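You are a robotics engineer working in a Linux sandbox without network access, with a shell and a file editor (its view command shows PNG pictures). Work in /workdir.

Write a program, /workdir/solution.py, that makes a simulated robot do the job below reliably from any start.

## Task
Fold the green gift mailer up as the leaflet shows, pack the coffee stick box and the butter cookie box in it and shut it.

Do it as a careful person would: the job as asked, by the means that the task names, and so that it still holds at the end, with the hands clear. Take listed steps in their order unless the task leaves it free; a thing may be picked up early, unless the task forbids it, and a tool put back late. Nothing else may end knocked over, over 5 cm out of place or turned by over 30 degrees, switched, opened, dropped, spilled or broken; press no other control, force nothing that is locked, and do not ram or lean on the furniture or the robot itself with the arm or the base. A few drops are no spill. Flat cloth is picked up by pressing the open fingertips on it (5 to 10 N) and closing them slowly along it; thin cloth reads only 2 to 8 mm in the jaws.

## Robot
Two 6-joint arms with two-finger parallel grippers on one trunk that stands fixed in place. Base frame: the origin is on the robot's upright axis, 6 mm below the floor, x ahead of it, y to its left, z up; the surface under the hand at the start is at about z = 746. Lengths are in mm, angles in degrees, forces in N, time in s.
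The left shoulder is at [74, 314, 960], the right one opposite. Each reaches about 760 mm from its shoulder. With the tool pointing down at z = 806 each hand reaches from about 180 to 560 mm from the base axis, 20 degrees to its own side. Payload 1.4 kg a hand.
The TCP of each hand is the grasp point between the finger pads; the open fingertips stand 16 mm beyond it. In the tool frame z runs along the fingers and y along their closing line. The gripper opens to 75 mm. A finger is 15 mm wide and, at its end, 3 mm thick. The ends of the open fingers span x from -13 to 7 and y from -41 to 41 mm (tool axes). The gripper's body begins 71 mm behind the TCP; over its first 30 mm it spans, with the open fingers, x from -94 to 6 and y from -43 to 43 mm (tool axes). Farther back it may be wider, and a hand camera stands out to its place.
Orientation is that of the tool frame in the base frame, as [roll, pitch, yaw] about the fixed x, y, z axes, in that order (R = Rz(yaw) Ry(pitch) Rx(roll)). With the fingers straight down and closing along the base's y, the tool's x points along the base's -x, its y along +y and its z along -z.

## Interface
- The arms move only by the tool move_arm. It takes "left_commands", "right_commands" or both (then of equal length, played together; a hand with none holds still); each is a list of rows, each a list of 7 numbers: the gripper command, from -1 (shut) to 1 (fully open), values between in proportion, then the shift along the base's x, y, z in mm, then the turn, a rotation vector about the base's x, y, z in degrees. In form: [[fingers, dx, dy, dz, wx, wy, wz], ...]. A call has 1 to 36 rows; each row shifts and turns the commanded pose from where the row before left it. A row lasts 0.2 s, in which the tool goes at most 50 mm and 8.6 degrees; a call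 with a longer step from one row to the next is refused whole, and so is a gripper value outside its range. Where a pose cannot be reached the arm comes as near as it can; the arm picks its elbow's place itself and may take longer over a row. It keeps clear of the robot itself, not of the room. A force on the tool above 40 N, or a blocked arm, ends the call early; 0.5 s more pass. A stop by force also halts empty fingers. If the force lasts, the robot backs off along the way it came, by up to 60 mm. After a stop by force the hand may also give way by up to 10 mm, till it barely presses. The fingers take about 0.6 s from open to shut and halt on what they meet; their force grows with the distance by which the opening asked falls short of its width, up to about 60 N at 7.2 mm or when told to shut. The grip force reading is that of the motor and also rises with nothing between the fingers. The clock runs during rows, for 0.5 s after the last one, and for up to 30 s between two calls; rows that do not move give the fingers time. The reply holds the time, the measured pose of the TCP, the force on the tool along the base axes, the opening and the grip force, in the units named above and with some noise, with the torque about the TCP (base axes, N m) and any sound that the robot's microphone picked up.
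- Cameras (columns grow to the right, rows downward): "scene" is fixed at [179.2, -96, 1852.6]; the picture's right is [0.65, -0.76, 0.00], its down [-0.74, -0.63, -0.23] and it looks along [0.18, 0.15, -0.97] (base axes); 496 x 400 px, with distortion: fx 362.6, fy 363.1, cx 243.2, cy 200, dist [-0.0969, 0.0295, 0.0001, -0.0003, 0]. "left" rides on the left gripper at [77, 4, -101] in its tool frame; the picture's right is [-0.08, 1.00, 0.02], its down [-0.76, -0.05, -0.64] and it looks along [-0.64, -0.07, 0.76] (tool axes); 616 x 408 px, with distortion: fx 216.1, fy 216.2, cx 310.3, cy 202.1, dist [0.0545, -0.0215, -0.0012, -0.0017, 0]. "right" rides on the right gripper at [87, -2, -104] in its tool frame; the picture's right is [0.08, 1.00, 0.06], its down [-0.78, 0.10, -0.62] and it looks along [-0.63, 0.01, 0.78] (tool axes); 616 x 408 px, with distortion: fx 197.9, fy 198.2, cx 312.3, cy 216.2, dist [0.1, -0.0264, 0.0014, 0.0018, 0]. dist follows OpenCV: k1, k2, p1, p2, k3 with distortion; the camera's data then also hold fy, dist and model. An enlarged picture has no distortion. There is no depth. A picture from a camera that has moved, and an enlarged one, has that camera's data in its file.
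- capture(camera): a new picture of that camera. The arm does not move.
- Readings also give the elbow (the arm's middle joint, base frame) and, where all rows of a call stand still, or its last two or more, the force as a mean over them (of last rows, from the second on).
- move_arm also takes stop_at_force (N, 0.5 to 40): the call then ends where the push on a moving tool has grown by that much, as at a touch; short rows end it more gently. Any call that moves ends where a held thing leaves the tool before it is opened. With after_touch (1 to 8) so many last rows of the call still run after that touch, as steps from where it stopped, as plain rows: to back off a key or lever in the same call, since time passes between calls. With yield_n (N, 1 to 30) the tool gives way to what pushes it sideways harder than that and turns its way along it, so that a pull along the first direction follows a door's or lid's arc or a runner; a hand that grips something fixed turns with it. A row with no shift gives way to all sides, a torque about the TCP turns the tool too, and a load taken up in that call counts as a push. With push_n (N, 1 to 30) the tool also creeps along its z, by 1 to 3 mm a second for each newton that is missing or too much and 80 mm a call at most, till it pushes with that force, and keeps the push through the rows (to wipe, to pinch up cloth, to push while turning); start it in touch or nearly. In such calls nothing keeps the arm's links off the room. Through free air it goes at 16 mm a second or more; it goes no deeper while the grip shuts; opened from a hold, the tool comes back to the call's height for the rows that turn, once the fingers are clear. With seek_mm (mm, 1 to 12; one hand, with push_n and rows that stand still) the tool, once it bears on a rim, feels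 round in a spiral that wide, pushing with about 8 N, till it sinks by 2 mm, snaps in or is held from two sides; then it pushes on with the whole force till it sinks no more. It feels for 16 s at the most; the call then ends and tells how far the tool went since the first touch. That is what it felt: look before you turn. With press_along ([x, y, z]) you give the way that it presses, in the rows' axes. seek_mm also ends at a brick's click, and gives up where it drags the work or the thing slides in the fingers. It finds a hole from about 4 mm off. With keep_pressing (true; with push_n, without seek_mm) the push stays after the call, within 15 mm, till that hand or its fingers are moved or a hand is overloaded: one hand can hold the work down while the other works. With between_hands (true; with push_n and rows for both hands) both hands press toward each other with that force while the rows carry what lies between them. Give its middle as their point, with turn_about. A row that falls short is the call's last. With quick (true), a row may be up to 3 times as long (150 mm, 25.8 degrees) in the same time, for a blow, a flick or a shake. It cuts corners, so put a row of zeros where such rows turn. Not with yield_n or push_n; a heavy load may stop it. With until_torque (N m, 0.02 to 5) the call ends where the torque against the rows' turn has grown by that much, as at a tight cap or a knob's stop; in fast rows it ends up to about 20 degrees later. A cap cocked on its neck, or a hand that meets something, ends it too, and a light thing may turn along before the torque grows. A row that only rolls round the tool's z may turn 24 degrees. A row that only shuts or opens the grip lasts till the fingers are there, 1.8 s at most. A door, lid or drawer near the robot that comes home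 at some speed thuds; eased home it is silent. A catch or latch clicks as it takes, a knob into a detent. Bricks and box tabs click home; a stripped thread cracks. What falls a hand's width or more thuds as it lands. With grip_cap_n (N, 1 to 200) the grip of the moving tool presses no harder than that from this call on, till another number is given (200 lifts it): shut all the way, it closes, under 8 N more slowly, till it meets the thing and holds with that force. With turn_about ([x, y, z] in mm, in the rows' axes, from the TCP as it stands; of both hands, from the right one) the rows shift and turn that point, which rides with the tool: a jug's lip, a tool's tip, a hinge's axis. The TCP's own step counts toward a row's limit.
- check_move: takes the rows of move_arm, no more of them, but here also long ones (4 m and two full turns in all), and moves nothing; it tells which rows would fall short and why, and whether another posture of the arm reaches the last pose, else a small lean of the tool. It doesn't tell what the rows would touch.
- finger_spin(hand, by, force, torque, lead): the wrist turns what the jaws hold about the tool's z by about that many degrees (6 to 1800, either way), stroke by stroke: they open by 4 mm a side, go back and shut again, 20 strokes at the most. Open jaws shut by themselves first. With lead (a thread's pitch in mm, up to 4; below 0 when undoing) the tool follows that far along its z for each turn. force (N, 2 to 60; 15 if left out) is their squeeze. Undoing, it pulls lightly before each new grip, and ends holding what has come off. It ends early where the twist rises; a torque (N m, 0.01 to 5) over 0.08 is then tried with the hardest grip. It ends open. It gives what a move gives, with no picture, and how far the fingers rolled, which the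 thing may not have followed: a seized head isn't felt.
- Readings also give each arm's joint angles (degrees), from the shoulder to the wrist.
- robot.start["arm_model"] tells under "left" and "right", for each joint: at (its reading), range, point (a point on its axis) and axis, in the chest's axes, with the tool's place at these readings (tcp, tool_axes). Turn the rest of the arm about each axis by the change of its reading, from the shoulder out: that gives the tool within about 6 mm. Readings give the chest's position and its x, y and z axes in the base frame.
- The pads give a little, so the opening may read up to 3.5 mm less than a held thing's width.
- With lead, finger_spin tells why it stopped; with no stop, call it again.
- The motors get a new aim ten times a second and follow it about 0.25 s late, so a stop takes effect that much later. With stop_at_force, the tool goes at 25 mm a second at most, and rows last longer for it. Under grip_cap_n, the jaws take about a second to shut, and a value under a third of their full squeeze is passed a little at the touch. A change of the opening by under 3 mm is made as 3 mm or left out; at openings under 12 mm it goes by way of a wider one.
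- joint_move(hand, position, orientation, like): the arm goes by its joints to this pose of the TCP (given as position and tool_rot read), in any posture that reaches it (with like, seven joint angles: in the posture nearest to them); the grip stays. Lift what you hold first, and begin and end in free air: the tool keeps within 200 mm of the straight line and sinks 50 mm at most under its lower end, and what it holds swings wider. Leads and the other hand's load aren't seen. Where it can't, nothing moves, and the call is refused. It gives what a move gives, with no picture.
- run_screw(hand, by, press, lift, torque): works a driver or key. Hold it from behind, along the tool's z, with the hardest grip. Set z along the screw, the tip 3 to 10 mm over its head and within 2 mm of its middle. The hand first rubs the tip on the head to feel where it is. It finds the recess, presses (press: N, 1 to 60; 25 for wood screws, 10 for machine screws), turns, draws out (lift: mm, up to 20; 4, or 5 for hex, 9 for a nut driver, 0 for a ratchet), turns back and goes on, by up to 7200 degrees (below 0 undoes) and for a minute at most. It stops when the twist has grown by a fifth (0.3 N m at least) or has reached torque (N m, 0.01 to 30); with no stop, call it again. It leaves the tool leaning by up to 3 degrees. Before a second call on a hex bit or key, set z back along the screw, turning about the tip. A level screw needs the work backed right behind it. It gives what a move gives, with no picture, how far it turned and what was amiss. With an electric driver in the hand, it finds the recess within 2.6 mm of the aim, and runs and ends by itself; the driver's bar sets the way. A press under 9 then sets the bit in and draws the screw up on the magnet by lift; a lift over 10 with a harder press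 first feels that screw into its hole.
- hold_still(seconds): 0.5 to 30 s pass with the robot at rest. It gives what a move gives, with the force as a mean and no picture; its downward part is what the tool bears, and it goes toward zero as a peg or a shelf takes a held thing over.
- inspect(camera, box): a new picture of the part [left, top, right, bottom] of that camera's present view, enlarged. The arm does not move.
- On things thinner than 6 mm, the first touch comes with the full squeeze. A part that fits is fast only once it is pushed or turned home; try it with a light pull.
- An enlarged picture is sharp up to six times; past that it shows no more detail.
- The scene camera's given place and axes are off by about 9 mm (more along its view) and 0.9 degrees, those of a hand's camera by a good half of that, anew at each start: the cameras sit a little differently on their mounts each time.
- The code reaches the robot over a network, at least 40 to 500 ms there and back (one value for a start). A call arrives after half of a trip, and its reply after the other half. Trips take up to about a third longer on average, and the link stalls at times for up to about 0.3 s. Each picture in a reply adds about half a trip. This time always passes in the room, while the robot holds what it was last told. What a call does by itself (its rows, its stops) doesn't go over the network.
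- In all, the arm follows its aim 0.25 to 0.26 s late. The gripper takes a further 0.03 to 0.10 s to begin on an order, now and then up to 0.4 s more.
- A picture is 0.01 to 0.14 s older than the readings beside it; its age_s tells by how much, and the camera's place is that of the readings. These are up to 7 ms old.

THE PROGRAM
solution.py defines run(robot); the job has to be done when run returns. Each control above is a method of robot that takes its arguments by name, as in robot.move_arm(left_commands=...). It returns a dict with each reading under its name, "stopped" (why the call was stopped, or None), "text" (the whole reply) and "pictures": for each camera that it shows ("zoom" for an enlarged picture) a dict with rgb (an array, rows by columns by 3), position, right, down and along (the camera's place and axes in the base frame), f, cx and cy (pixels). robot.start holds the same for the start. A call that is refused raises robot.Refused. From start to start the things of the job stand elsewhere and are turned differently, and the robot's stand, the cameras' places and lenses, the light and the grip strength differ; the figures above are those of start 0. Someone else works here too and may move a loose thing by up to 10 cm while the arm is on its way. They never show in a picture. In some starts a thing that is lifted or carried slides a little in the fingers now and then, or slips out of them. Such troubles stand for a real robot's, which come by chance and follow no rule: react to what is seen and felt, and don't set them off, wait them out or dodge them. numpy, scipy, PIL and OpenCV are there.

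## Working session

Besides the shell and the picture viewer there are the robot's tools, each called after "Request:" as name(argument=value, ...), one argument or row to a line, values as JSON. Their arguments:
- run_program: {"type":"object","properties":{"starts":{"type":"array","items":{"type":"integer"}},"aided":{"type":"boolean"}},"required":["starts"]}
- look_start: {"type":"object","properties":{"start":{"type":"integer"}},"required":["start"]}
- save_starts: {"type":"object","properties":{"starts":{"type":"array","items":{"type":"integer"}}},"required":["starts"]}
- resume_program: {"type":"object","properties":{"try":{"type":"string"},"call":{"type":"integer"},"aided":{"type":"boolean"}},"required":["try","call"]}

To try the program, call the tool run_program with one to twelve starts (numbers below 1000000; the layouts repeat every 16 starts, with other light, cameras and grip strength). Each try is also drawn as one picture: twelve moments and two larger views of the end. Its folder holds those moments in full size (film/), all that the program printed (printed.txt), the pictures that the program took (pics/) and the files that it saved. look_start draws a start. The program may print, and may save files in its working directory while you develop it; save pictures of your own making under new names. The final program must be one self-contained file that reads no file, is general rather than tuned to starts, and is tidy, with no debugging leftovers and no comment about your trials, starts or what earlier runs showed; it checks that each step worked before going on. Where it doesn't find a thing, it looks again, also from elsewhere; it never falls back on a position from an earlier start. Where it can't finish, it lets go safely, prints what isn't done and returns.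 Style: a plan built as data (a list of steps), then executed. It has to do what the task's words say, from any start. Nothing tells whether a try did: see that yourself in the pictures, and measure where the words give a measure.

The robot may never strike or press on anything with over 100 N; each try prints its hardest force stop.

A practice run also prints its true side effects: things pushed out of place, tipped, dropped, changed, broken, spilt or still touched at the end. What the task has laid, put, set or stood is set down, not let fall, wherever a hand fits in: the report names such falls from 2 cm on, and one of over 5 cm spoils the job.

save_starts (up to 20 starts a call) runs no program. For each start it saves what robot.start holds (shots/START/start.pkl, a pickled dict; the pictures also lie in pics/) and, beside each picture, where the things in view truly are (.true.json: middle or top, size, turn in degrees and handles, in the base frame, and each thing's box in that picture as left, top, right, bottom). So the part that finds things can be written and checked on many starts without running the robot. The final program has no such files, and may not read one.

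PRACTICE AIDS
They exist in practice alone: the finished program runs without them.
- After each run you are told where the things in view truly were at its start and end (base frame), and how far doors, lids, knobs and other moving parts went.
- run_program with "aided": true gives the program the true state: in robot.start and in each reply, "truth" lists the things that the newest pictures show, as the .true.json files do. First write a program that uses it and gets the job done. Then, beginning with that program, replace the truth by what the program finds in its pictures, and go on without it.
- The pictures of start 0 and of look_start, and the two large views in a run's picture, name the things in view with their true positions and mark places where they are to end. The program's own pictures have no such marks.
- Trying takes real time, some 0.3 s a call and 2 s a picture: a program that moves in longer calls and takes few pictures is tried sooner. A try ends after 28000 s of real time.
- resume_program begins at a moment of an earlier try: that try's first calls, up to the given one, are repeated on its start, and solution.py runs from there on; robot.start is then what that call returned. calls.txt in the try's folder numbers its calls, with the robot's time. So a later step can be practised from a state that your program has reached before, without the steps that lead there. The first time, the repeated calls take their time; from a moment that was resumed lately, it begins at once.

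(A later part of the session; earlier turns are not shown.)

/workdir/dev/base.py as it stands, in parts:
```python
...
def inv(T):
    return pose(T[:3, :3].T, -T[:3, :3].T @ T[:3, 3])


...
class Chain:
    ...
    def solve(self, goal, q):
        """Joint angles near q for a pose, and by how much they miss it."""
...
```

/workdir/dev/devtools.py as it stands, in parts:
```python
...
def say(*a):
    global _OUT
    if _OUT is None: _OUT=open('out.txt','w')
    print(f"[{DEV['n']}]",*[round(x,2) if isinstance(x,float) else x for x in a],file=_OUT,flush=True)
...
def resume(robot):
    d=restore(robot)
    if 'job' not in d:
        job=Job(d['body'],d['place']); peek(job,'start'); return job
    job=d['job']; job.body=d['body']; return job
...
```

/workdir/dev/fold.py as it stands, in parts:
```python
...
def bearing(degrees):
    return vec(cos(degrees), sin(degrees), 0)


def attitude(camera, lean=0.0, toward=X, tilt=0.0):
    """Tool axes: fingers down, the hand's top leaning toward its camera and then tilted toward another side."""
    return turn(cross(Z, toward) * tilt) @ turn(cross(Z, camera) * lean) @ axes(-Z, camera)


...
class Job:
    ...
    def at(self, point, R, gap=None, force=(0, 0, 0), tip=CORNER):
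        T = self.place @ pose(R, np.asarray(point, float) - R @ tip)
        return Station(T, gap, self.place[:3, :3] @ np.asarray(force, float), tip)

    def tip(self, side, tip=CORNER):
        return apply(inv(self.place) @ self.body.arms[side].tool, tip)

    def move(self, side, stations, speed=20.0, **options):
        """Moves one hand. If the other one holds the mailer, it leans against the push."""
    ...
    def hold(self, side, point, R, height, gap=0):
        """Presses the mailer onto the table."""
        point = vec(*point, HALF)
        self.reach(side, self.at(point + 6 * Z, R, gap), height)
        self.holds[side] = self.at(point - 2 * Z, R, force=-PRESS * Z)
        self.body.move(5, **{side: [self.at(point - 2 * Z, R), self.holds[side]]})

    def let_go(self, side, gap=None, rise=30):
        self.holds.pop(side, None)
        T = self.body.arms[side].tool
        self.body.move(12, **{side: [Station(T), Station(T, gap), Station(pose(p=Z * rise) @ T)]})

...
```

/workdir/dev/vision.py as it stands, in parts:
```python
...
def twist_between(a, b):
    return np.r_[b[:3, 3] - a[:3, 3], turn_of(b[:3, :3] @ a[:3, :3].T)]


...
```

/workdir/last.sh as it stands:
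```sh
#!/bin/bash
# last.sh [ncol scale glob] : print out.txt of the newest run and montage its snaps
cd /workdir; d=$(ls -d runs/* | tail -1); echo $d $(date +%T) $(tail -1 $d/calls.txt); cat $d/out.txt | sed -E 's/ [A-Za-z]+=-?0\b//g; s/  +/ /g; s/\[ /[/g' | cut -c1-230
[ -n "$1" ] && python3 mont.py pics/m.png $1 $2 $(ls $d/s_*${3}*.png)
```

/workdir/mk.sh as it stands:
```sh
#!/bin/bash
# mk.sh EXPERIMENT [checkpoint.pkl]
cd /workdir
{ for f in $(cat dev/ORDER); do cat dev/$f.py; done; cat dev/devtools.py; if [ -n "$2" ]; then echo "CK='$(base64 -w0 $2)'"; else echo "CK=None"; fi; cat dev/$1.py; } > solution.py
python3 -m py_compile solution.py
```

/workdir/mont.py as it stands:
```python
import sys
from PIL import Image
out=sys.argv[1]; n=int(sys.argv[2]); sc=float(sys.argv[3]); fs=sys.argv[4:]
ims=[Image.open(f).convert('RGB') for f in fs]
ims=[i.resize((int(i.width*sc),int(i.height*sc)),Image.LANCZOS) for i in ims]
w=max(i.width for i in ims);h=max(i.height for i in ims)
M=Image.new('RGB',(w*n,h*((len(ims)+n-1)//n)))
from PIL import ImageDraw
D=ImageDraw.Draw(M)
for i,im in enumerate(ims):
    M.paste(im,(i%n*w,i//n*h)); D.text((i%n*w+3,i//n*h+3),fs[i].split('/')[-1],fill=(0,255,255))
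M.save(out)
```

```bash
cd /workdir && cat dev/arms.py dev/calib.py
```

```text
# ---------------------------------------------------------------- the arms

TIP = vec(0, 0, 16)
WIDE = 75.0
EASY = vec(0, 30, 100, 45, 90, 0)


class Trouble(Exception):
    """A step did not work."""


def carried(R, offset):
    """Turns a twist in the axes R, about a point `offset` short of the tool, into the tool's own twist."""
    A = np.zeros((6, 6))
    A[:3, :3] = A[3:, 3:] = R
    A[:3, 3:] = np.radians(np.cross(R.T, offset)).T
    return A


def between(a, b, share):
    """The pose part way from a to b, with the fingertips on a straight line."""
    R = turn(turn_of(b[:3, :3] @ a[:3, :3].T) * share) @ a[:3, :3]
    return pose(R, (1 - share) * apply(a, TIP) + share * apply(b, TIP) - R @ TIP)


def rows_needed(a, b, speed, spin=7.0):
    far = max(np.linalg.norm(b[:3, 3] - a[:3, 3]), np.linalg.norm(apply(b, TIP) - apply(a, TIP)))
    return max(1, math.ceil(far / speed - 1e-6), math.ceil(np.linalg.norm(twist_between(a, b)[3:]) / spin - 1e-6))


class Station:
    """Where a hand is to be: its pose, its opening (None keeps it) and the force with which a point of it pushes."""

    def __init__(self, T, gap=None, force=(0, 0, 0), point=TIP):
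        self.T, self.gap = T, gap
        self.push = np.r_[force, cross(T[:3, :3] @ np.asarray(point, float), force)]

    def toward(self, goal, share):
        gap = self.gap if goal.gap is None else self.gap + (goal.gap - self.gap) * share
        station = Station(between(self.T, goal.T, share), gap)
        station.push = self.push + (goal.push - self.push) * share
        return station

    def rows_to(self, goal, speed):
        """The rows that it takes to the goal. The soft joints need some 6 mm of command for each newton."""
        return max(rows_needed(self.T, goal.T, speed), math.ceil(abs(self.toward(goal, 1).gap - self.gap) / 25),
                   math.ceil(np.linalg.norm((goal.push - self.push)[:3] * vec(6, 6, 2.5)) / max(speed, 8) - 1e-6))


class Arm:
    """One arm. Its readings are corrected by a linear model of its errors, which is learnt from pictures."""
    SPREAD = np.r_[[2.0] * 6, [1.5] * 3, [0.7] * 3, [12.0] * 3, [1.5] * 3, 0.15, 0.15, 0.6, 1.2, [0.8] * 6]
    STIFFNESS = vec(80, 80, 80, 10, 10, 10) * 1000

    def __init__(self, start, side):
        self.side, self.chain = side, Chain(start, side)
        self.forget()
        self.update(start)
        self.eye = inv(self.reading) @ View(start["pictures"][side]).given
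        self.sent, self.station, self.trim = self.reading, Station(self.reading, WIDE), np.zeros(6)

    @property
    def aim(self):
        return self.station.T

    def forget(self):
        self.certainty, self.evidence = np.diag(self.SPREAD ** -2), np.zeros(len(self.SPREAD))
        self.errors = np.zeros(len(self.SPREAD))

    def update(self, reply):
        def get(name):
            return reply[f"{self.side}_{name}"]

        self.reading = pose(Rot.from_euler("xyz", get("tool_rot"), degrees=True).as_matrix(), get("position"))
        self.q = np.array(get("joint angles"))[Chain.USED]
        self.opening, self.force = get("opening"), np.array(get("contact_force"))

    def terms(self, q):
        """How the tool's pose changes with each error: joint zeros, hand, mount, sag and joint scales."""
        T, J = self.chain.jacobian(q)
        _, points, directions = self.chain.forward(q)
        weights = [((points[1] + points[2]) / 2, 12, 1), ((points[2] + points[3]) / 2, 9, 2), (points[3], 4, 2),
                   (apply(T, (-44, 0, -170)), 7, 4), (apply(T, (-40, 0, -90)), 7, 5)]
        load = [sum(directions[j] @ cross(p - points[j], -Z) * w for p, w, last in weights if last >= j) / 1000
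                for j in range(6)]
        return np.hstack([J, carried(T[:3, :3], np.zeros(3)), carried(np.eye(3), T[:3, 3] - vec(400, 0, 750)),
                          (J * load)[:, 1:5], J * (q - EASY) / 100])

    def learn(self, seen, certainty, q, reading):
        """Takes in that the camera was seen at a pose, when the arm read as given."""
        tool = seen @ inv(self.eye)
        A = carried(np.eye(3), tool[:3, 3] - seen[:3, 3])
        doubt = 0.15 * A @ np.linalg.inv(certainty + 1e-4 * np.eye(6)) @ A.T + np.diag([0.16] * 3 + [0.01] * 3)
        terms = self.terms(q)
        weighted = terms.T @ np.linalg.inv(doubt)
        self.certainty = self.certainty + weighted @ terms
        self.evidence = self.evidence + weighted @ twist_between(reading, tool)
        self.errors = np.linalg.solve(self.certainty, self.evidence)

    @property
    def tool(self):
        return nudged(self.reading, self.terms(self.q) @ self.errors)

    def order_for(self, station, q):
        """The pose to command so that the tool stands and pushes as the station says, and its joint angles."""
        q, _ = self.chain.solve(station.T, q)
        q, _ = self.chain.solve(nudged(station.T, -self.terms(q) @ self.errors), q)
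        _, J = self.chain.jacobian(q)
        torque = np.degrees(J[:3]).T @ station.push[:3] + J[3:].T @ station.push[3:]
        bent = q + self.trim + np.degrees(torque / self.STIFFNESS)
        return self.chain.forward(np.clip(bent, self.chain.low, self.chain.high))[0], q

    def compliance(self):
        """How far the fingertips give way, in mm for each newton."""
        T, points, directions = self.chain.forward(self.q)
        J = np.cross(directions, apply(T, TIP) - points).T
        return (J / self.STIFFNESS) @ J.T

    def miss(self, aim):
        return self.chain.solve(aim, EASY)[1]

    def pieces(self):
        """The arm and hand as convex pieces in the base frame."""
        _, points, _ = self.chain.forward(self.q)
        ball = np.array([unit((x, y, z)) for x in (-1, 0, 1) for y in (-1, 0, 1) for z in (-1, 0, 1) if x or y or z])
        tool = self.tool
        bend = points[2] + 60 * unit(cross(points[3] - points[2], cross(Z, points[3] - points[0])))
        links = [(points[0], points[1], 55), (points[1], points[2], 48), (points[2], bend, 48), (bend, points[3], 45),
                 (points[3], points[4], 42)]
        return ([np.vstack([a + r * ball, b + r * ball]) for a, b, r in links]
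                + [apply(tool, piece) for piece in hand_pieces(self.opening)])


class Body:
    """Both arms and the cameras."""

    def __init__(self, robot):
        self.robot = robot
        self.arms = {side: Arm(robot.start, side) for side in SIDES}
        self.scene = View(robot.start["pictures"]["scene"])
        self.sounds = []

    def play(self, paths, **options):
        """Plays, for each hand named, a list of stations, one for each row."""
        count = max(len(path) for path in paths.values())
        for first in range(0, count, 36):
            call = {}
            for side, path in paths.items():
                arm, rows = self.arms[side], []
                q = arm.q
                for k in range(first, min(first + 36, count)):
                    arm.station = path[min(k, len(path) - 1)]
                    order, q = arm.order_for(arm.station, q)
                    step = twist_between(arm.sent, order)
                    step /= max(1, np.linalg.norm(step[:3]) / 49, np.linalg.norm(step[3:]) / 8.4)
                    arm.sent = nudged(arm.sent, step)
                    rows.append([float(np.clip(2 * arm.station.gap / WIDE - 1, -1, 1)), *step.tolist()])
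                call[f"{side}_commands"] = rows
            reply = self.robot.move_arm(**call, **options)
            self.take(reply)
            short = [key for key in reply if "out of reach" in key]
            if reply["stopped"] or short:
                for side in paths:
                    arm = self.arms[side]
                    arm.sent, arm.station, arm.trim = arm.reading, Station(arm.tool, arm.station.gap), np.zeros(6)
                raise Trouble(f"a move ended early: {reply['stopped'] or short[0]}")

    def take(self, reply):
        self.reply = reply
        for arm in self.arms.values():
            arm.update(reply)

    def move(self, speed=20.0, squeeze=None, **ways):
        """Takes the hands named through their stations together, at up to `speed` mm a row."""
        paths = {side: [self.arms[side].station] for side in ways}
        for k in range(max(len(way) for way in ways.values())):
            goals = {side: way[min(k, len(way) - 1)] for side, way in ways.items()}
            count = max(paths[side][-1].rows_to(goal, speed) for side, goal in goals.items())
            for side, goal in goals.items():
                last = paths[side][-1]
                paths[side] += [last.toward(goal, i / count) for i in range(1, count + 1)]
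        self.play({side: path[1:] for side, path in paths.items()}, **({"grip_cap_n": squeeze} if squeeze else {}))

    def settle(self, *sides, within=0.8, tries=3):
        """Trims the commands of hands in free air till they stand where they are aimed."""
        for _ in range(tries):
            sides = [side for side in sides
                     if np.abs(apply(self.arms[side].tool, TIP) - apply(self.arms[side].aim, TIP)).max() > within]
            if not sides:
                return
            for side in sides:
                arm = self.arms[side]
                J = arm.chain.jacobian(arm.q)[1] * vec(1, 1, 1, 0.7, 0.7, 0.7)[:, None]
                off = twist_between(arm.tool, arm.aim) * vec(1, 1, 1, 0.7, 0.7, 0.7)
                step = np.linalg.solve(J.T @ J + 0.1 * np.eye(6), J.T @ off)
                arm.trim = np.clip(arm.trim + 0.85 * step, -2.5, 2.5)
            self.move(**{side: [self.arms[side].station] for side in sides})

    def hand_view(self, side):
        arm = self.arms[side]
        view = View(self.robot.capture(camera=side)["pictures"][side])
        view.place = arm.tool @ arm.eye
        view.block([apply(arm.tool, piece) for piece in hand_pieces(arm.opening)], 4)
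        view.block(self.arms[other(side)].pieces(), 5)
        return view

    def scene_view(self, points=None):
        """A picture from the scene camera, enlarged to show just these points if any are given."""
        if points is None:
            view = View(self.robot.capture(camera="scene")["pictures"]["scene"])
        else:
            pixels, size = self.scene.project(points), vec(*self.scene.rgb.shape[1::-1])
            low = np.clip(pixels.min(0), 0, size - 30)
            box = [*low.tolist(), *np.clip(pixels.max(0), low + 30, size).tolist()]
            view = View(self.robot.inspect(camera="scene", box=[round(v) for v in box])["pictures"]["zoom"])
        view.place = self.scene.place
        for arm in self.arms.values():
            view.block(arm.pieces(), 4)
        return view


def other(side):
    return SIDES[side == "left"]


def sign(side):
    return 1 if side == "left" else -1


def tip_at(point, z=-Z, x=-X, tip=TIP):
    """The tool's pose with its fingers along z, its camera toward x and the given point of the hand at `point`."""
    R = axes(z, x)
    return pose(R, np.asarray(point, float) - R @ np.asarray(tip, float))


# ---------------------------------------------------------------- finding the blank and calibrating on it

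TABLE_GUESS = 744.0


def from_above(view, image, height, low, high, cell):
    """An image of the view laid onto a level plane (rows along x, columns along y), and where that is valid."""
    x, y = np.meshgrid(np.arange(low[0], high[0], cell), np.arange(low[1], high[1], cell), indexing="ij")
    pixels = view.project(np.stack([x, y, np.full(x.shape, height)], -1))
    return sample(image, pixels), view.inside(pixels) & (sample(view.blocked, pixels, cv2.INTER_NEAREST) == 0)


def search_blank(view, height):
    """The pose at which the flat blank best covers the green in a picture, and how well (1 at best)."""
    cell, low, radius = 5.0, vec(-100, -800), 62
    colours, valid = from_above(view, view.smooth, height, low, (1100, 800), cell)
    green = (np.where(greenness(colours) > GREEN, 1, -1) * valid).astype(np.float32)
    best = (-np.inf, None)
    for yaw in range(-180, 180, 3):
        T = pose(turn(Z * yaw)) @ pose(p=(-60, 0, 0))
        shape = np.zeros((2 * radius + 1,) * 2, np.uint8)
        for panel in PANELS.values():
            corners = (apply(T, panel.outline)[:, 1::-1] / cell + radius) * 16
            cv2.fillConvexPoly(shape, np.round(corners).astype(np.int32), 1, shift=4)
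        template = 2.0 * shape - cv2.dilate(shape, np.ones((9, 9), np.uint8))
        _, score, _, (column, row) = cv2.minMaxLoc(cv2.matchTemplate(green, template.astype(np.float32), cv2.TM_CCORR))
        if score / np.abs(template).sum() > best[0]:
            best = (score / np.abs(template).sum(), pose(p=(*(low + cell * vec(row + radius, column + radius)), height)) @ T)
    return best[1], best[0]


def find_fingertip(view, tip, root):
    """The pixel of the dark finger's end near `tip`; `root` is a pixel farther up that finger."""
    length = np.linalg.norm(tip - root)
    ahead = (tip - root) / length
    across = vec(-ahead[1], ahead[0])
    a, b = np.meshgrid(np.arange(-1.2 * length, 0.9 * length, 0.5), np.arange(-length, length, 0.5), indexing="ij")
    light = sample(view.smooth, tip + a[..., None] * ahead + b[..., None] * across)[..., 1]
    dark = light < (np.percentile(light, 3) + np.median(light)) / 2
    count, labels, stats, _ = cv2.connectedComponentsWithStats(dark.astype(np.uint8))
    if count < 2:
        return None
    finger = labels == 1 + stats[1:, cv2.CC_STAT_AREA].argmax()
    end = a[finger].max()
    if end > 0.8 * length or not finger[0].any():
        return None
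    return tip + end * ahead + b[finger & (a > end - 0.1 * length)].mean() * across


def seen_tips(opening):
    return np.array([(5.6, s * (opening / 2 + 1.1), 15.6) for s in (1, -1)])


def place_eye(body, side):
    """Finds the hand camera's place on the hand from where it sees the open fingertips. Tells whether it did."""
    arm = body.arms[side]
    tips = seen_tips(arm.opening)
    whole = View(body.robot.start["pictures"][side])
    whole.place = arm.eye
    pixels = whole.project(tips)
    box = [round(v) for v in (*(pixels.min(0) - 28), *(pixels.max(0) + 28))]
    view = View(body.robot.inspect(camera=side, box=box)["pictures"]["zoom"])
    view.place = arm.eye
    found = [find_fingertip(view, a, b) for a, b in zip(view.project(tips), view.project(tips - 22 * Z))]
    if any(pixel is None for pixel in found):
        return None
    rays = view.rays(found) @ arm.eye[:3, :3].T
    flat = [np.eye(3) - np.outer(unit(ray), unit(ray)) for ray in rays]
    place = np.linalg.solve(sum(flat), sum(F @ tip for F, tip in zip(flat, tips)))
    if np.linalg.norm(flat[0] @ (tips[0] - place)) > 1.2 or np.linalg.norm(place - arm.eye[:3, 3]) > 15:
        return None
    return place


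def parked(side):
    return tip_at((250, sign(side) * 480, 930))


def find_blank(body):
    """The flat blank's pose. The scene camera's place is corrected to agree with it."""
    place, score = search_blank(body.scene_view(), TABLE_GUESS)
    view = body.scene_view(apply(place, np.vstack([panel.outline for panel in PANELS.values()])))
    given = view.place
    fit_camera(view, frames(place, {}), [60, 60, 30, 0.01, 0.01, 4])
    place = given @ inv(view.place) @ place
    place = pose(turn(Z * heading(place)), place[:3, 3])
    view.place = given
    share, _ = fit_camera(view, frames(place, {}), [30, 30, 30, 2, 2, 2], (5, 3, 3))
    body.scene.place = view.place
    say('blank', place[:3, 3], heading(place), score, share)
    return place


def heading(T):
    return math.degrees(math.atan2(T[1, 0], T[0, 0]))


def looking_poses(arm, place, count):
    """Poses over the blank, with the camera toward it, that differ as much as possible in what they tell."""
    rng, poses = np.random.default_rng(1), []
    outline = apply(place, np.vstack([panel.points[panel.cut] for panel in PANELS.values()]))
    for _ in range(1500):
        point = apply(place, (rng.uniform(-110, 130), sign(arm.side) * rng.uniform(-40, 170), rng.uniform(75, 130)))
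        R = turn((rng.uniform(-45, 45), rng.uniform(-40, 35), 0)) @ turn(Z * rng.uniform(-150, 150))
        T = tip_at(point, R @ -Z, R @ -X)
        q = apply(inv(T @ arm.eye), outline)
        shown = (np.abs(q[:, 0]) < 1.2 * q[:, 2]) & (q[:, 1] > -0.85 * q[:, 2]) & (q[:, 1] < 0.3 * q[:, 2])
        lowest = apply(T, np.vstack(hand_pieces(WIDE) + [arm.eye[None, :3, 3]]))[:, 2].min() - place[2, 3]
        if shown.mean() > 0.55 and lowest > 45:
            q, miss = arm.chain.solve(T, EASY)
            if miss < 0.5 and (q > arm.chain.low + 8).all() and (q < arm.chain.high - 8).all() and q[2] > 40:
                poses.append((T, q, arm.terms(q) * vec(2, 2, 2, 8, 8, 8)[:, None]))
        if len(poses) == 70:
            break
    chosen, certainty = [], np.diag(arm.SPREAD ** -2)
    for _ in range(min(count, len(poses))):
        T, q, A = poses.pop(int(np.argmax([np.linalg.slogdet(certainty + A.T @ A)[1] for _, _, A in poses])))
        chosen.append((T, q))
        certainty = certainty + A.T @ A
    route, q = [], arm.q
    while chosen:
        T, q = chosen.pop(int(np.argmin([np.linalg.norm(to - q) for _, to in chosen])))
        route.append(T)
    return route


def swing(body, floor, **goals):
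    """Takes hands to poses far off by turning their joints evenly, the fingertips no lower than `floor`."""
    ways = {}
    for side, station in goals.items():
        arm = body.arms[side]
        goal, gap = station.T, arm.station.toward(station, 1).gap
        first, last = arm.chain.solve(arm.aim, arm.q)[0], arm.chain.solve(goal, EASY)[0]
        ways[side] = (arm, first, last, goal, gap)
    count = max(rows_needed(arm.aim, goal, 45) for arm, _, _, goal, _ in ways.values())
    while True:
        paths = {}
        for side, (arm, first, last, goal, gap) in ways.items():
            poses = [arm.chain.forward(first + (last - first) * k / count)[0] for k in range(1, count)]
            lowest = min(floor, apply(arm.aim, TIP)[2], apply(goal, TIP)[2])
            paths[side] = [arm.aim] + [pose(p=Z * max(0, lowest - apply(T, TIP)[2])) @ T for T in poses] + [goal]
        if count > 90 or all(rows_needed(a, b, 46, 7.8) == 1 for path in paths.values() for a, b in zip(path, path[1:])):
            break
        count += 1 + count // 8
    body.play({side: [Station(T, ways[side][4]) for T in path[1:]] for side, path in paths.items()})


def calibrate(body, side, place):
    """Learns one arm's errors from its camera's pictures of the flat blank."""
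    arm, sights, eyes = body.arms[side], [], []
    arm.forget()
    for T in looking_poses(arm, place, 11):
        swing(body, place[2, 3] + 75, **{side: Station(T, WIDE)})
        body.move(**{side: [Station(T)]})
        view = body.hand_view(side)
        before = view.place
        share, certainty = fit_camera(view, frames(place, {}), [15, 15, 15, 4, 4, 4], (40, 30, 30, 20, 12, 8, 5, 3, 3))
        say(side, round(share, 2), twist_between(before @ inv(arm.eye), view.place @ inv(arm.eye)), twist_between(arm.sent, arm.reading))
        if share > 0.3:
            sights.append((view.place, certainty, arm.q, arm.reading))
            arm.learn(*sights[-1])
        view.place = arm.eye
        around = view.project(seen_tips(arm.opening))[:, None] + [(u, v) for u in (-16, 0, 16) for v in (-18, -10)] 
        beside = view.project(seen_tips(arm.opening))[:, None] + [(-20, 5), (20, 5)]
        light = sample(view.smooth, np.concatenate([around, beside], 1))[..., 1]
        if len(eyes) < 3 and (light.min(1) > np.maximum(0.75 * light.max(1), 55)).all():
            eyes += [eye for eye in [place_eye(body, side)] if eye is not None]
    say('eyes', np.array(eyes) - arm.eye[:3, 3])
    arm.eye[:3, 3] = np.median(eyes, 0)
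    arm.forget()
    for sight in sights:
        arm.learn(*sight)
    swing(body, place[2, 3] + 75, **{side: Station(parked(side), WIDE)})
```

```bash
cd /workdir && cat dev/fold.py dev/devtools.py dev/e8.py dev/off.py
```

```text
# ---------------------------------------------------------------- working on the mailer

CORNER = vec(6, 0, 16)
PRESS = 15.0


def bearing(degrees):
    return vec(cos(degrees), sin(degrees), 0)


def attitude(camera, lean=0.0, toward=X, tilt=0.0):
    """Tool axes: fingers down, the hand's top leaning toward its camera and then tilted toward another side."""
    return turn(cross(Z, toward) * tilt) @ turn(cross(Z, camera) * lean) @ axes(-Z, camera)


def finger(R, toward, gap, x=CORNER[0]):
    """The end of the finger that stands on the given side, in the tool frame."""
    return vec(x, np.sign(R[:, 1] @ toward) * (gap / 2 + 1.1), TIP[2])


class Hinge:
    """Polar places about a crease: `out` points along the panel at no angle, `up` the way that it folds."""

    def __init__(self, origin, out, up):
        self.origin, self.out, self.up = np.asarray(origin, float), out, up

    def along(self, angle):
        return cos(angle) * self.out + sin(angle) * self.up

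    def ahead(self, angle):
        return self.along(angle + 90)

    def point(self, angle, radius, behind=HALF):
        return self.origin + radius * self.along(angle) - behind * self.ahead(angle)

    def angle_of(self, point):
        return math.degrees(math.atan2((point - self.origin) @ self.up, (point - self.origin) @ self.out))


class Job:
    """The robot at the mailer. Places and forces are given in the mailer's frame."""

    def __init__(self, body, place):
        self.body, self.place, self.angles = body, place, {}
        self.holds = {}

    def at(self, point, R, gap=None, force=(0, 0, 0), tip=CORNER):
        T = self.place @ pose(R, np.asarray(point, float) - R @ tip)
        return Station(T, gap, self.place[:3, :3] @ np.asarray(force, float), tip)

    def tip(self, side, tip=CORNER):
        return apply(inv(self.place) @ self.body.arms[side].tool, tip)

    def move(self, side, stations, speed=20.0, **options):
        """Moves one hand. If the other one holds the mailer, it leans against the push."""
        ways = {side: stations}
        if other(side) in self.holds:
            held = self.holds[other(side)]
            ways[other(side)] = [Station(held.T, None, held.push[:3] - 0.7 * vec(1, 1, 0) * station.push[:3], CORNER)
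                                 for station in stations]
        self.body.move(speed, **options, **ways)

    def reach(self, side, station, height):
        """Takes a free hand over the given height to above a station, and then down to it."""
        arm, level = self.body.arms[side], self.place[2, 3] + height
        def raised(T, gap):
            return Station(pose(p=Z * max(0, level - apply(T, TIP)[2])) @ T, gap)

        if apply(arm.aim, TIP)[2] < level - 1:
            self.body.move(30, **{side: [raised(arm.aim, None)]})
        arm.trim = np.zeros(6)
        swing(self.body, level, **{side: raised(station.T, station.gap)})
        self.body.move(25, **{side: [station]})
        self.body.settle(side)

    def hold(self, side, point, R, height, gap=0):
        """Presses the mailer onto the table."""
        point = vec(*point, HALF)
        self.reach(side, self.at(point + 6 * Z, R, gap), height)
        self.holds[side] = self.at(point - 2 * Z, R, force=-PRESS * Z)
        self.body.move(5, **{side: [self.at(point - 2 * Z, R), self.holds[side]]})

    def let_go(self, side, gap=None, rise=30):
        self.holds.pop(side, None)
        T = self.body.arms[side].tool
        self.body.move(12, **{side: [Station(T), Station(T, gap), Station(pose(p=Z * rise) @ T)]})

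    def follow(self, side, path, effort, most, tip=CORNER, speed=7.0, chunk=2):
        """Pushes along a path of (point, axes, opening, way of the force), with the effort that keeps the hand on it."""
        arm = self.body.arms[side]
        for first in range(0, len(path), chunk):
            part = path[first:first + chunk]
            self.move(side, [self.at(point, R, gap, effort * way, tip) for point, R, gap, way in part], speed)
            point, _, _, way = part[-1]
            push = self.place[:3, :3] @ way
            lag = (point - self.tip(side, tip)) @ way
            say('    follow', point, self.tip(side, tip) - point, 'effort', effort, inv(self.place)[:3, :3] @ arm.force, arm.opening)
            effort = float(np.clip(effort + 0.8 * lag / (push @ arm.compliance() @ push), 0, most))
        return effort

    def pry(self, side, hinge, length, R, push, angle, height):
        """Lifts a flat panel by pushing a finger's pad against its cut edge, far enough for the crease to keep some."""
        gap = 25
        tip = finger(R, hinge.out, gap)
        edge = hinge.point(0, length)
        self.reach(side, self.at(edge + 6 * hinge.out + 8 * Z, R, gap, tip=tip), height)
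        self.move(side, [self.at(edge + 6 * hinge.out, R, force=f * Z, tip=tip) for f in (0, -2)], 5)
        self.move(side, [self.at(edge - 2 * hinge.out, R, force=f, tip=tip) for f in (-2 * Z, -push * hinge.out - 4 * Z)], 3)
        start = self.tip(side, tip)
        radius, lift = (start - hinge.origin) @ hinge.out, 1.5
        say('    pry start', start, edge)
        hinge = Hinge(start - radius * hinge.out, hinge.out, Z)
        for aim in [*range(0, angle, 10), angle, angle]:
            force = lift * hinge.ahead(aim) - push * hinge.along(aim)
            self.move(side, [self.at(hinge.point(aim, radius, 0), R, force=force, tip=tip)], 5)
            now = hinge.angle_of(self.tip(side, tip))
            say('    pry', aim, now, lift, np.linalg.norm(self.tip(side, tip) - hinge.origin) - radius, inv(self.place)[:3, :3] @ self.body.arms[side].force)
            lift = float(np.clip(lift + 0.3 * math.radians(aim - now) * radius, 0, 0.7 * push))
            if now > angle - 4:
                break
        self.move(side, [self.at(hinge.point(now, radius + k, 0), R, tip=tip) for k in (0, 14)], 8)

    def fold_over(self, side, hinge, length, rest, R_of, tilt, most, wait):
        """Gets the shut fingers behind a raised edge and folds its panel nearly flat, so that it springs back upright."""
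        R = R_of(tilt)
        tip = finger(R, -hinge.out, 2.2)

        def place(angle, back=0.0):
            point = hinge.point(angle, length + back) - 14 * hinge.along(max(angle, 79.5 - tilt))
            return vec(*point[:2], max(point[2], 2))

        self.move(side, [self.at(place(rest, 14) + 12 * Z, R, 0, tip=tip), self.at(place(rest, 7), R, tip=tip)], 12)
        self.body.settle(side)
        path = [(place(a), R, 0, hinge.ahead(a)) for a in np.linspace(rest, 165, 12)]
        self.follow(side, path, 0.3 * most, most, tip)
        self.move(side, [self.at(place(170), R, force=-most * Z, tip=tip)] * (1 + 5 * wait), 6)
        self.move(side, [self.at(place(a), R, tip=tip) for a in (165, 145, 125, 105, 85, 65)], 12)

    def fold_front_ear(self, side, s, R):
        """Swings a front ear round with one finger and pinches it flat against the wall."""
        wall = frames(np.eye(4), {"front": min(self.angles["front"], 92)})["front"]
        hinge = Hinge(apply(wall, (-54 - 30, s * 85, 0)), s * Y, wall[:3, 2])

        def station(angle, effort=0.0, away=0.0, gap=None):
            point = hinge.point(angle, 33, 3 + 12 * sin(angle) + away)
            gap = max(0, (point - hinge.origin) @ hinge.up + 12) if gap is None else gap
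            return self.at(point, R, gap, effort * hinge.ahead(angle), finger(R, X, gap, 0))

        self.reach(side, station(0, away=12), 80)
        self.move(side, [station(a, min(1.5, a / 40)) for a in range(0, 151, 15)], 7)
        say('   ear150', self.tip(side, TIP), apply(inv(self.place) @ self.body.arms[side].aim, TIP))
        shut = hinge.point(180, 28, 3)
        self.move(side, [self.at(shut + hinge.up * gap / 3, R, gap, tip=TIP) for gap in (24, 16, 8, 0, 0, 0, 0, 0)], 4, squeeze=15)
        say('   pinched', self.body.arms[side].opening)
        peek(self, 'pinched', update=False)
        self.move(side, [station(a) for a in (150, 125, 100, 75)], 10)

import pickle, time, base64, zlib, traceback
np.set_printoptions(precision=1,suppress=True,linewidth=200)
_OUT=None; DEV={'truth':{},'n':0,'log':[],'t0':time.time()}
def say(*a):
    global _OUT
    if _OUT is None: _OUT=open('out.txt','w')
    print(f"[{DEV['n']}]",*[round(x,2) if isinstance(x,float) else x for x in a],file=_OUT,flush=True)
STD=('position','tool_rot','contact_force','ft_torque','opening','gripper_force','joint angles','elbow','mean force','axes','z of','time','text','pictures','stopped','truth','taken','enlarged')
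class Spy:
    def __init__(s,robot): s._r=robot; s.start=robot.start; s.Refused=robot.Refused
    def __getattr__(s,n):
        f=getattr(s._r,n)
        def g(**k):
            r=f(**k); DEV['n']+=1
            if n not in('inspect','capture'):
                ex={k:v for k,v in r.items() if not k.endswith(STD)}
                if r['stopped'] or ex: say('NOTE',r['stopped'],ex)
            else:
                DEV['last']={t['name'].replace('green gift mailer','').strip():t for t in r.get('truth') or []}
                DEV['truth'].update(DEV['last']); DEV['pic']=list(r['pictures'].values())[0]
            return r
        return g
SHORT={'front wall':'front','back wall':'back','tuck flap':'tuck','lid':'lid'}
for _s in SIDES: SHORT.update({f'{_s} outer wall':f'{_s} outer',f'{_s} wall top':f'{_s} top',f'{_s} inner wall':f'{_s} inner',f'{_s} lid wing':f'{_s} wing',f'{_s} front ear':f'{_s} front ear',f'{_s} back ear':f'{_s} back ear'})
def brief(A): return ' '.join(f"{n.replace('left ','L').replace('right ','R').replace('front ear','fe').replace('back ear','be')}={A[n]:.0f}" for n in CREASES if n in A)
def true_angles(T): return {SHORT[n]:t['now'] for n,t in T.items() if n in SHORT}
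def snap(body,place,tag,cams=('scene',),at=(20,0,30),half=190):
    DEV['truth']={}; vs=[]
    for c in cams:
        v=body.scene_view(apply(place,vec(*at)+half*0.75*np.array([(1,0,0),(-1,0,0),(0,1,0),(0,-1,0),(0,0,.8)]))) if c=='scene' else body.hand_view(c)
        cv2.imwrite(f"s_{DEV['n']:04d}_{tag}_{c[0]}.png",(255*(v.rgb/255)**0.7).astype('uint8')[...,::-1]); vs.append((c,DEV['pic'],v.place,np.packbits(v.blocked)))
    T=DEV['truth']; m=T.get('',{})
    say('SNAP',tag,m.get('centre'),m.get('yaw'),m.get('tilt'),brief(true_angles(T)))
    DEV['log'].append(dict(tag=tag,views=vs,truth=T,place=place,n=DEV['n']))
def where(body,place,side):
    a=body.arms[side]; B=inv(place)
    say('  ',side,'tip',apply(B@a.tool,TIP),'aim',apply(B@a.aim,TIP),'F',B[:3,:3]@a.force,'open',a.opening,'q',a.q.round().astype(int))
def checkpoint(name,body,**more):
    r=body.robot; body.robot=None
    keep=(body.scene.rgb,body.scene.smooth); body.scene.rgb=body.scene.rgb*0; body.scene.smooth=None
    pics={k:{**p,'rgb':p['rgb']*0} for k,p in r.start['pictures'].items()}
    open(f'ck_{name}.pkl','wb').write(zlib.compress(pickle.dumps(plain(dict(body=body,pics=pics,**more)))))
    body.robot=r; body.scene.rgb,body.scene.smooth=keep
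    say('CHECKPOINT',name,'call',DEV['n'],'time',body.reply['time'],'real',round(time.time()-DEV['t0']))
def plain(o):
    if isinstance(o,dict): return {k:plain(v) for k,v in o.items()}
    if type(o).__name__ in globals() and hasattr(o,'__dict__'): return {'__c':type(o).__name__,**plain(o.__dict__)}
    return o
def unplain(o):
    if isinstance(o,dict):
        d={k:unplain(v) for k,v in o.items() if k!='__c'}
        if '__c' in o:
            x=object.__new__(globals()[o['__c']]); x.__dict__.update(d); return x
        return d
    return o
def restore(robot):
    d=unplain(pickle.loads(zlib.decompress(base64.b64decode(CK))))
    d['body'].robot=robot
    for a in d['body'].arms.values():
        if 'station' not in a.__dict__: a.station=Station(a.__dict__['aim'],a.__dict__['gap']); a.chain=Chain(ARM0,a.side) if 'ARM0' in globals() else a.chain
    if 'left_position' in robot.start: d['body'].take(robot.start)
    robot.start={**robot.start,'pictures':d['pics']}
    return d
def run(robot):
    try: main(Spy(robot))
    except Exception: say(traceback.format_exc())
    say('END real',round(time.time()-DEV['t0']))
    pickle.dump(DEV['log'],open('log.pkl','wb'))
def refit(body,place):
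    v=body.scene_view(apply(place, np.vstack([panel.outline for panel in PANELS.values()]))); g=v.place
    fit_camera(v, frames(place, {}), [60, 60, .01, 0.01, 0.01, 4])
    return g@inv(v.place)@place

def true_place(T):
    m=T['']; P=pose(turn(Z*(m['yaw']+90)),m['centre'])
    A,B=[vec(0,0),vec(4,0)*0],[m['centre'][:2]]*2
    pl=frames(np.eye(4),true_angles(T))
    for n,t in T.items():
        if n in SHORT and all(a in true_angles(T) for a in ancestors(SHORT[n])) and ('outer' in n or n in('front wall','back wall') or 'top' in n or 'inner' in n):
            A.append(apply(pl[SHORT[n]],PANELS[SHORT[n]].pivot)[:2]); B.append(t['pivot'][:2])
    A,B=np.array(A),np.array(B)
    if len(A)>3:
        a,b=A-A.mean(0),B-B.mean(0); h=math.degrees(math.atan2((a[:,0]*b[:,1]-a[:,1]*b[:,0]).sum(),(a*b).sum()))
        R=turn(Z*h); P=pose(R,(*(B.mean(0)-R[:2,:2]@A.mean(0)),m['centre'][2]))
    return P
def peek(job,tag,cams=('scene',),half=200,at=(20,0,30),update=True):
    snap(job.body,job.place,tag,cams,at,half); T=DEV['truth']
    if '' in T and update:
        P=true_place(T)
        if not hasattr(job,'corr'): job.corr=job.place@inv(P)
        P=job.corr@P; P[2,3]=job.place[2,3]; job.place=P
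    job.angles.update(true_angles(T)); DEV['log'][-1].update(place=job.place,angles=dict(job.angles))
def resume(robot):
    d=restore(robot)
    if 'job' not in d:
        job=Job(d['body'],d['place']); peek(job,'start'); return job
    job=d['job']; job.body=d['body']; return job
def keep(job,name):
    b=job.body; job.body=None; checkpoint(name,b,job=job); job.body=b
def main(robot):
    job=resume(robot); body=job.body
    side='right'
    job.let_go('right',rise=50)
    job.let_go('left'); job.reach('right',job.at((-125,-60,70),attitude(-Y,20,-X,10)),70)
    job.hold('left',(45,-20),attitude(bearing(95),30),40)
    h=Hinge((-54,-35,0),-X,Z)
    job.pry(side,h,62.6,attitude(-Y,15,-X,8),9,35,70); peek(job,'pried')
    job.fold_over(side,h,62.6,job.angles['front'],lambda t: attitude(-Y,15,-X,t),15,6,0); peek(job,'front',('scene','right'))
    job.fold_front_ear('right',-1,attitude(-Y,20,-X,10)); job.let_go('right',rise=50); peek(job,'fear',('scene','right'))
    job.let_go('left'); job.reach('left',job.at((-70,140,80),attitude(Y,20,-X,10)),80)
    job.hold('right',(45,0),attitude(bearing(-110),30),80)
    job.fold_front_ear('left',1,attitude(Y,20,-X,10)); job.let_go('left',rise=50); peek(job,'fear',('scene','left'))
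    side='left'; s=1
    ear=Hinge((72,s*85,0),s*Y,Z)
    job.let_go('right'); job.hold('right',(42,-35),attitude(bearing(-130),30),30)
    job.pry(side,ear,49.3,attitude(-X,10,s*Y,10),7,35,80); peek(job,'pried')
    job.fold_over(side,ear,49.3,job.angles.get('left back ear',14),lambda t: attitude(-X,10,s*Y,t),20,4,0)
    job.let_go('left',rise=50); job.let_go('right',rise=80)
    peek(job,'ears',('scene','left','right'))
    keep(job,'ears')
import sys,json,pickle
exec(''.join(open(f'/workdir/dev/{m}.py').read() for m in open('/workdir/dev/ORDER').read().split()))
np.set_printoptions(precision=1,suppress=True,linewidth=200)
say=print
def layout(n):
    st=pickle.load(open(f'/workdir/shots/{n}/start.pkl','rb')); T={}
    for c in ('scene','left','right'):
        d=json.load(open(f'/workdir/shots/{n}/pics/000_{c}.true.json'))
        for t in (d if isinstance(d,list) else d.get('things',d)): T[t['name'].replace('green gift mailer','').strip()]=t
    m=T.get('')
    return st,(pose(turn(Z*(m['yaw']+90)),m['centre']) if m else None),T
```

```bash
cd /workdir && ./last.sh; ls runs; ls runs/022_start15; tail -5 runs/022_start15/calls.txt; cat runs/022_start15/printed.txt | tail
```

```text
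runs/022_start15 14:55:35 126 156.5 s move_arm
[18] NOTE stopped in row 8 (left hand): the arm was blocked (hand on something outside); the commanded pose is now the measured one {'stops so far': 1, 'stopped in row 8 (left hand)': 'the arm was blocked (hand on something outsid
[18] Traceback (most recent call last):
 File "solution.py", line 986, in run
 try: main(Spy(robot))
 ~~~~^^^^^^^^^^^^
 File "solution.py", line 1029, in main
 job.pry(side,h,62.6,attitude(-Y,15,-X,8),9,35,70); peek(job,'pried')
 ~~~~~~~^^^^^^^^^^^^^^^^^^^^^^^^^^^^^^^^^^^^^^^^^^
 File "solution.py", line 872, in pry
 self.move(side, [self.at(edge - 2 * hinge.out, R, force=f, tip=tip) for f in (-2 * Z, -push * hinge.out - 4 * Z)], 3)
 ~~~~~~~~~^^^^^^^^^^^^^^^^^^^^^^^^^^^^^^^^^^^^^^^^^^^^^^^^^^^^^^^^^^^^^^^^^^^^^^^^^^^^^^^^^^^^^^^^^^^^^^^^^^^^^^^^^^^^
 File "solution.py", line 825, in move
 self.body.move(speed, **options, **ways)
 ~~~~~~~~~~~~~~^^^^^^^^^^^^^^^^^^^^^^^^^^
 File "solution.py", line 536, in move
 self.play({side: path[1:] for side, path in paths.items()}, **({"grip_cap_n": squeeze} if squeeze else {}))
 ~~~~~~~~~^^^^^^^^^^^^^^^^^^^^^^^^^^^^^^^^^^^^^^^^^^^^^^^^^^^^^^^^^^^^^^^^^^^^^^^^^^^^^^^^^^^^^^^^^^^^^^^^^^
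 File "solution.py", line 520, in play
 raise Trouble(f"a move ended early: {reply['stopped'] or short[0]}")
<run_path>.Trouble: a move ended early: stopped in row 8 (left hand): the arm was blocked (hand on something outside); the commanded pose is now the measured one

[18] END real 68
002_start15
003_start15
004_start15
005_start15
006_start14
007_start15
008_start15
009_start15
010_start15
011_start15
012_start15
013_start15
014_start15
015_start15
016_start15
017_start15
018_start15
019_start15
020_start15
021_start15
022_start15
calls.txt
film
film.png
log.pkl
out.txt
pics
printed.txt
solution.py
122 151.6 s move_arm
123 152.4 s move_arm
124 153.2 s move_arm
125 154.3 s move_arm
126 156.5 s move_arm
```

View /workdir/start0/pics/000_scene.png

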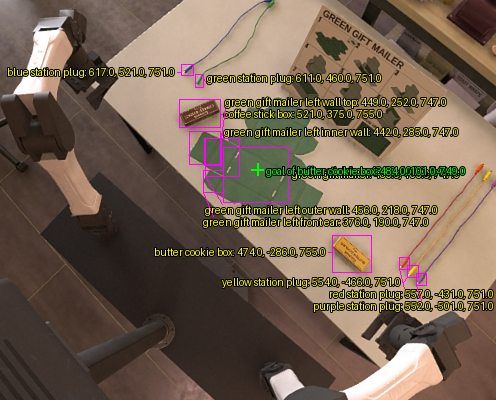

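```bash
cd /workdir && cat > dev/e9.py <<'EOF'
def main(robot):
    job=resume(robot); body=job.body
    job.let_go('right',rise=80)
    job.let_go('left')
    a=body.arms['left']; R=attitude(bearing(95),30)
    for name,d in (('-x',-X),('+y',Y),('-z',-Z*2)):
        job.hold('left',(45,-20),R,20)
        try:
            for f in range(3,12):
                body.move(5,left=[job.at((45,-20,-0.5),R,force=-15*Z+f*d)])
                qs=a.chain.solve(a.sent,a.q)[0]
                say(name,f,twist_between(a.reading,a.sent),'dq',qs-a.q,'tip',job.tip('left'),'F',inv(job.place)[:3,:3]@a.force)
        except Trouble as e: say('stop')
        job.let_go('left',rise=15)
EOF
./mk.sh e9 runs/021_start15/ck_ear.pkl
```

```text
(no output)
```

Request:
resume_program(
  try="021_start15",
  call=108,
  aided=true,
)

```text
start 15: the program ran to its end; ended at 185 s after 48 calls; force stops 0; side effects: gift mailer back is still touched; picture: runs/023_start15/film.png
truly, at the start (base frame, mm): green gift mailer middle [372.0, 36.0, 750.0], turned -97.0 degrees; coffee stick box middle [484.0, 309.0, 758.0], turned -63.0 degrees; green gift mailer inside top [376.0, 35.0, 752.0], turned -97.0 degrees; butter cookie box middle [377.0, -385.0, 758.0], turned -45.0 degrees; green gift mailer right wall top middle [353.0, -118.0, 750.0], turned to 0.0 degrees (shut 90.0, open 0.0); green gift mailer right outer wall middle [357.0, -83.0, 750.0], turned to -0.0 degrees (shut 90.0, open 0.0); green gift mailer right front ear middle [275.0, -62.0, 750.0], turned to -0.0 degrees (shut 90.0, open 0.0); green gift mailer right inner wall middle [349.0, -152.0, 750.0], turned to 0.0 degrees (shut 90.0, open 0.0); green gift mailer right back ear middle [442.0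, -83.0, 750.0], turned to 0.0 degrees (shut 90.0, open 0.0); green gift mailer front wall middle [287.0, 46.0, 750.0], turned to 0.0 degrees (shut 90.0, open 0.0); green gift mailer back wall middle [457.0, 25.0, 750.0], turned to -0.0 degrees (shut 90.0, open 0.0); green gift mailer right lid wing middle [528.0, -84.0, 750.0], turned to 0.0 degrees (shut 90.0, open 0.0); green gift mailer left front ear middle [302.0, 154.0, 750.0], turned to -0.0 degrees (shut 90.0, open 0.0); green gift mailer lid middle [540.0, 15.0, 750.0], turned to -0.0 degrees (shut 90.0, open 0.0); green gift mailer left outer wall middle [386.0, 155.0, 750.0], turned to -0.0 degrees (shut 90.0, open 0.0); green gift mailer left inner wall middle [395.0, 223.0, 750.0], turned to 0.0 degrees (shut 90.0, open 0.0)
truly, at the end (base frame, mm): green gift mailer middle [351.0, 52.0, 750.0], turned -97.0 degrees; coffee stick box middle [484.0, 309.0, 758.0], turned -63.0 degrees; green gift mailer inside top [355.0, 51.0, 752.0], turned -97.0 degrees; butter cookie box middle [377.0, -385.0, 758.0], turned -45.0 degrees; green gift mailer back wall middle [436.0, 42.0, 750.0], turned to -0.0 degrees (shut 90.0, open 0.0); green gift mailer right back ear middle [425.0, -38.0, 774.0], turned to 101.7 degrees (shut 90.0, open 0.0); green gift mailer lid middle [520.0, 31.0, 750.0], turned to 0.0 degrees (shut 90.0, open 0.0); green gift mailer right outer wall middle [337.0, -67.0, 750.0], turned to 0.1 degrees (shut 90.0, open 0.0); green gift mailer right lid wing middle [508.0, -68.0, 750.0], turned to 0.0 degrees (shut 90.0, open 0.0); green gift mailer left back ear middle [448.0, 150.0, 750.0], turned to 0.0 degrees (shut 90.0, open 0.0); green gift mailer right wall top middle [333.0, -102.0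, 750.0], turned to -0.0 degrees (shut 90.0, open 0.0); green gift mailer front wall middle [267.0, 62.0, 750.0], turned to 0.0 degrees (shut 90.0, open 0.0); green gift mailer left outer wall middle [366.0, 171.0, 750.0], turned to 0.1 degrees (shut 90.0, open 0.0); green gift mailer left lid wing middle [532.0, 131.0, 750.0], turned to 0.0 degrees (shut 90.0, open 0.0); green gift mailer right front ear middle [255.0, -46.0, 750.0], turned to 0.0 degrees (shut 90.0, open 0.0); green gift mailer right inner wall middle [328.0, -136.0, 750.0], turned to -0.0 degrees (shut 90.0, open 0.0)
truly, parts that move: green gift mailer right wall top turns from 90 (shut) to 0 (open) degrees: 0 at the start, 0 to 0 on the way, -0 at the end; green gift mailer right outer wall turns from 90 (shut) to 0 (open) degrees: -0 at the start, -0 to 0.1 on the way, 0.1 at the end; green gift mailer right front ear turns from 90 (shut) to 0 (open) degrees: -0 at the start, -0 to -0 on the way, 0 at the end; green gift mailer right inner wall turns from 90 (shut) to 0 (open) degrees: 0 at the start, 0 to 0 on the way, -0 at the end; green gift mailer right back ear turns from 90 (shut) to 0 (open) degrees: 0 at the start, 0 to 101.9 on the way, 101.7 at the end; green gift mailer front wall turns from 90 (shut) to 0 (open) degrees: 0 at the start, 0 to 0 on the way, 0 at the end; green gift mailer back wall turns from 90 (shut) to 0 (open) degrees: -0 at the start, -0 to -0 on the way, -0 at the end; green gift mailer right lid wing turns from 90 (shut) to 0 (open) degrees: 0 at the start, 0 to 0 on the way, 0 at the end
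```

```bash
cd /workdir && ./last.sh
```

```text
runs/023_start15 14:57:31 156 185.3 s move_arm
[7] -x 3 [-64.5 46.5 -54.9 11.1 12.9 0.7] dq [0.5 5.5 4.1 7.1 1.9 0.8] tip [41. -18.8 -0.2] F [1. 0.9 17.1]
[8] -x 4 [-71.1 48.5 -54.7 11.8 14.4 0.6] dq [0.7 5.6 3.9 8.5 1.7 1.1] tip [39.2 -18.7 -0.9] F [3.7 0.9 16. ]
[9] -x 5 [-78.4 50.9 -54.5 12.3 16. 0.6] dq [0.9 5.8 4.1 9.7 1.2 1.4] tip [38.3 -18.9 -1.4] F [4.7 -0.3 16.3]
[10] -x 6 [-86.1 53.3 -54.4 13. 17.7 0.7] dq [1. 5.9 4.1 11.1 0.7 1.7] tip [37.8 -19. -1.6] F [6. 0.5 15.8]
[11] -x 7 [-93.5 55.8 -54.3 13.6 19.3 0.7] dq [1.1 6. 4.6 12.2 0.2 2. ] tip [37.1 -19.2 -1.6] F [6.4 0.6 17. ]
[12] -x 8 [-98. 57.4 -53.9 14.2 20.3 0.8] dq [1.3 6.2 4.7 12.8 0.2 2.3] tip [33.3 -18.8 -1.5] F [9.3 -1.4 14.4]
[13] -x 9 [-99.7 58. -53.3 14.5 20.4 0.4] dq [1.5 6.5 4.8 12.8 0.2 2.1] tip [26.4 -17.7 -1.4] F [7.9 -0.1 18.2]
[14] -x 10 [-100.7 58.9 -52.2 14.9 20.5 0.1] dq [1.6 6.7 4.9 12.8 0.4 2. ] tip [19. -17. -1.5] F [6.3 -0. 17.9]
[15] -x 11 [-101.5 60.2 -50.8 15.3 20.5 -0. ] dq [1.6 6.9 5. 12.8 0.5 1.7] tip [11.4 -16.6 -1.5] F [7.8 -0.6 17.4]
[22] +y 3 [-42.9 56.4 -57.2 12.7 8.5 1.8] dq [-0.8 5.6 3.6 5.1 6. -0.2] tip [42.1 -15.6 -0.6] F [-0.2 -3.6 17.7]
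[23] +y 4 [-43.4 62.2 -58.2 14. 8.8 2.2] dq [-1.1 5.7 3.5 6. 6.8 -0.3] tip [41.8 -15.6 -0.6] F [0.7 -3.6 18.3]
[24] +y 5 [-44.3 67.7 -59. 15.1 9. 2.5] dq [-1.3 5.8 3.7 6.6 7.6 -0.3] tip [41.8 -15.2 -0.8] F [-1.3 -5.2 16.1]
[25] +y 6 [-44.9 72.4 -59. 16.2 9.2 2.8] dq [-1.5 6. 3.5 7.3 8.5 -0.2] tip [41.2 -14. -1.6] F [-1.6 -6.8 18.5]
[26] +y 7 [-46.7 78.5 -60.2 17.4 9.6 3.2] dq [-1.7 5.9 3.7 7.9 9.4 -0.2] tip [42.1 -14.2 -1.1] F [-0.8 -5.8 16.9]
[27] +y 8 [-46.7 83. -59.8 18.3 9.7 3.5] dq [-2. 6.1 3.7 8.4 10.2 -0.2] tip [40.8 -12.9 -2.1] F [-0.8 -6.3 17.4]
[28] +y 9 [-47.9 83.6 -59.9 18.7 9.6 3.4] dq [-1.9 6.2 3.9 8.2 10.6 -0.1] tip [40.2 -7.6 -2.5] F [0.1 -8. 18.7]
[29] +y 10 [-49.3 88.3 -60.1 19.6 10. 3.7] dq [-2.2 6.3 3.9 8.8 11.1 -0. ] tip [40.4 -6.2 -2.7] F [1.7 -7.6 17.3]
[30] +y 11 [-51.7 89. -60.3 19.6 10.3 3.4] dq [-2.2 6.4 4.2 8.6 11.1 -0.2] tip [40.8 -0.8 -2.8] F [0.8 -6. 17. ]
[39] -z 3 [-57.9 54.3 -66.7 13.1 10.7 0.8] dq [0.2 7. 4.2 5. 4.8 0.3] tip [40.5 -17.8 -1.4] F [-0.3 -0.1 20.9]
[40] -z 4 [-60.7 60.3 -69.8 14.3 11.5 0.9] dq [0. 7.6 4.1 5.8 5.2 0.1] tip [37.2 -18.1 -2.9] F [0.5 0.5 23.6]
[41] -z 5 [-66.8 66. -73.5 15.5 12.5 0.8] dq [0. 8.1 4.5 6.4 5.7 0.1] tip [37.1 -17.9 -3.7] F [1.8 -0.4 27. ]
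[42] -z 6 [-72.1 70.1 -74.1 16.5 13.2 0.7] dq [0.2 8.3 4.9 7. 6.1 0.2] tip [35.8 -16.1 -7.2] F [-0.3 -1.3 26.6]
[43] -z 7 [-77.9 76. -77. 17.8 14.2 0.7] dq [0.1 8.8 5.2 7.7 6.6 0.1] tip [35.3 -15.9 -8.3] F [2.8 -2.2 27.9]
[44] -z 8 [-84.4 80.6 -80.1 19.2 15.4 0.5] dq [0.3 9.5 5.2 8.9 7.1 0.2] tip [35.4 -14.6 -8.9] F [-1. -0.4 29.3]
[45] -z 9 [-89.4 87.9 -83.2 20.4 16.3 0.7] dq [0. 10. 5.6 9.3 7.5 0.1] tip [34.2 -15.9 -9.3] F [0.3 -1.1 31.1]
[46] -z 10 [-95.7 94. -86. 21.5 17.2 0.8] dq [-0.1 10.5 6.3 9.6 7.8 0.2] tip [34.1 -15.8 -9.7] F [0.9 -1.8 32.6]
[47] -z 11 [-101.2 100.4 -88.3 22.7 18.1 0.7] dq [-0.1 11.1 6.8 10.1 8.3 0.1] tip [33.3 -16.3 -10.3] F [-1.9 0.3 35.3]
[48] END real 54
```

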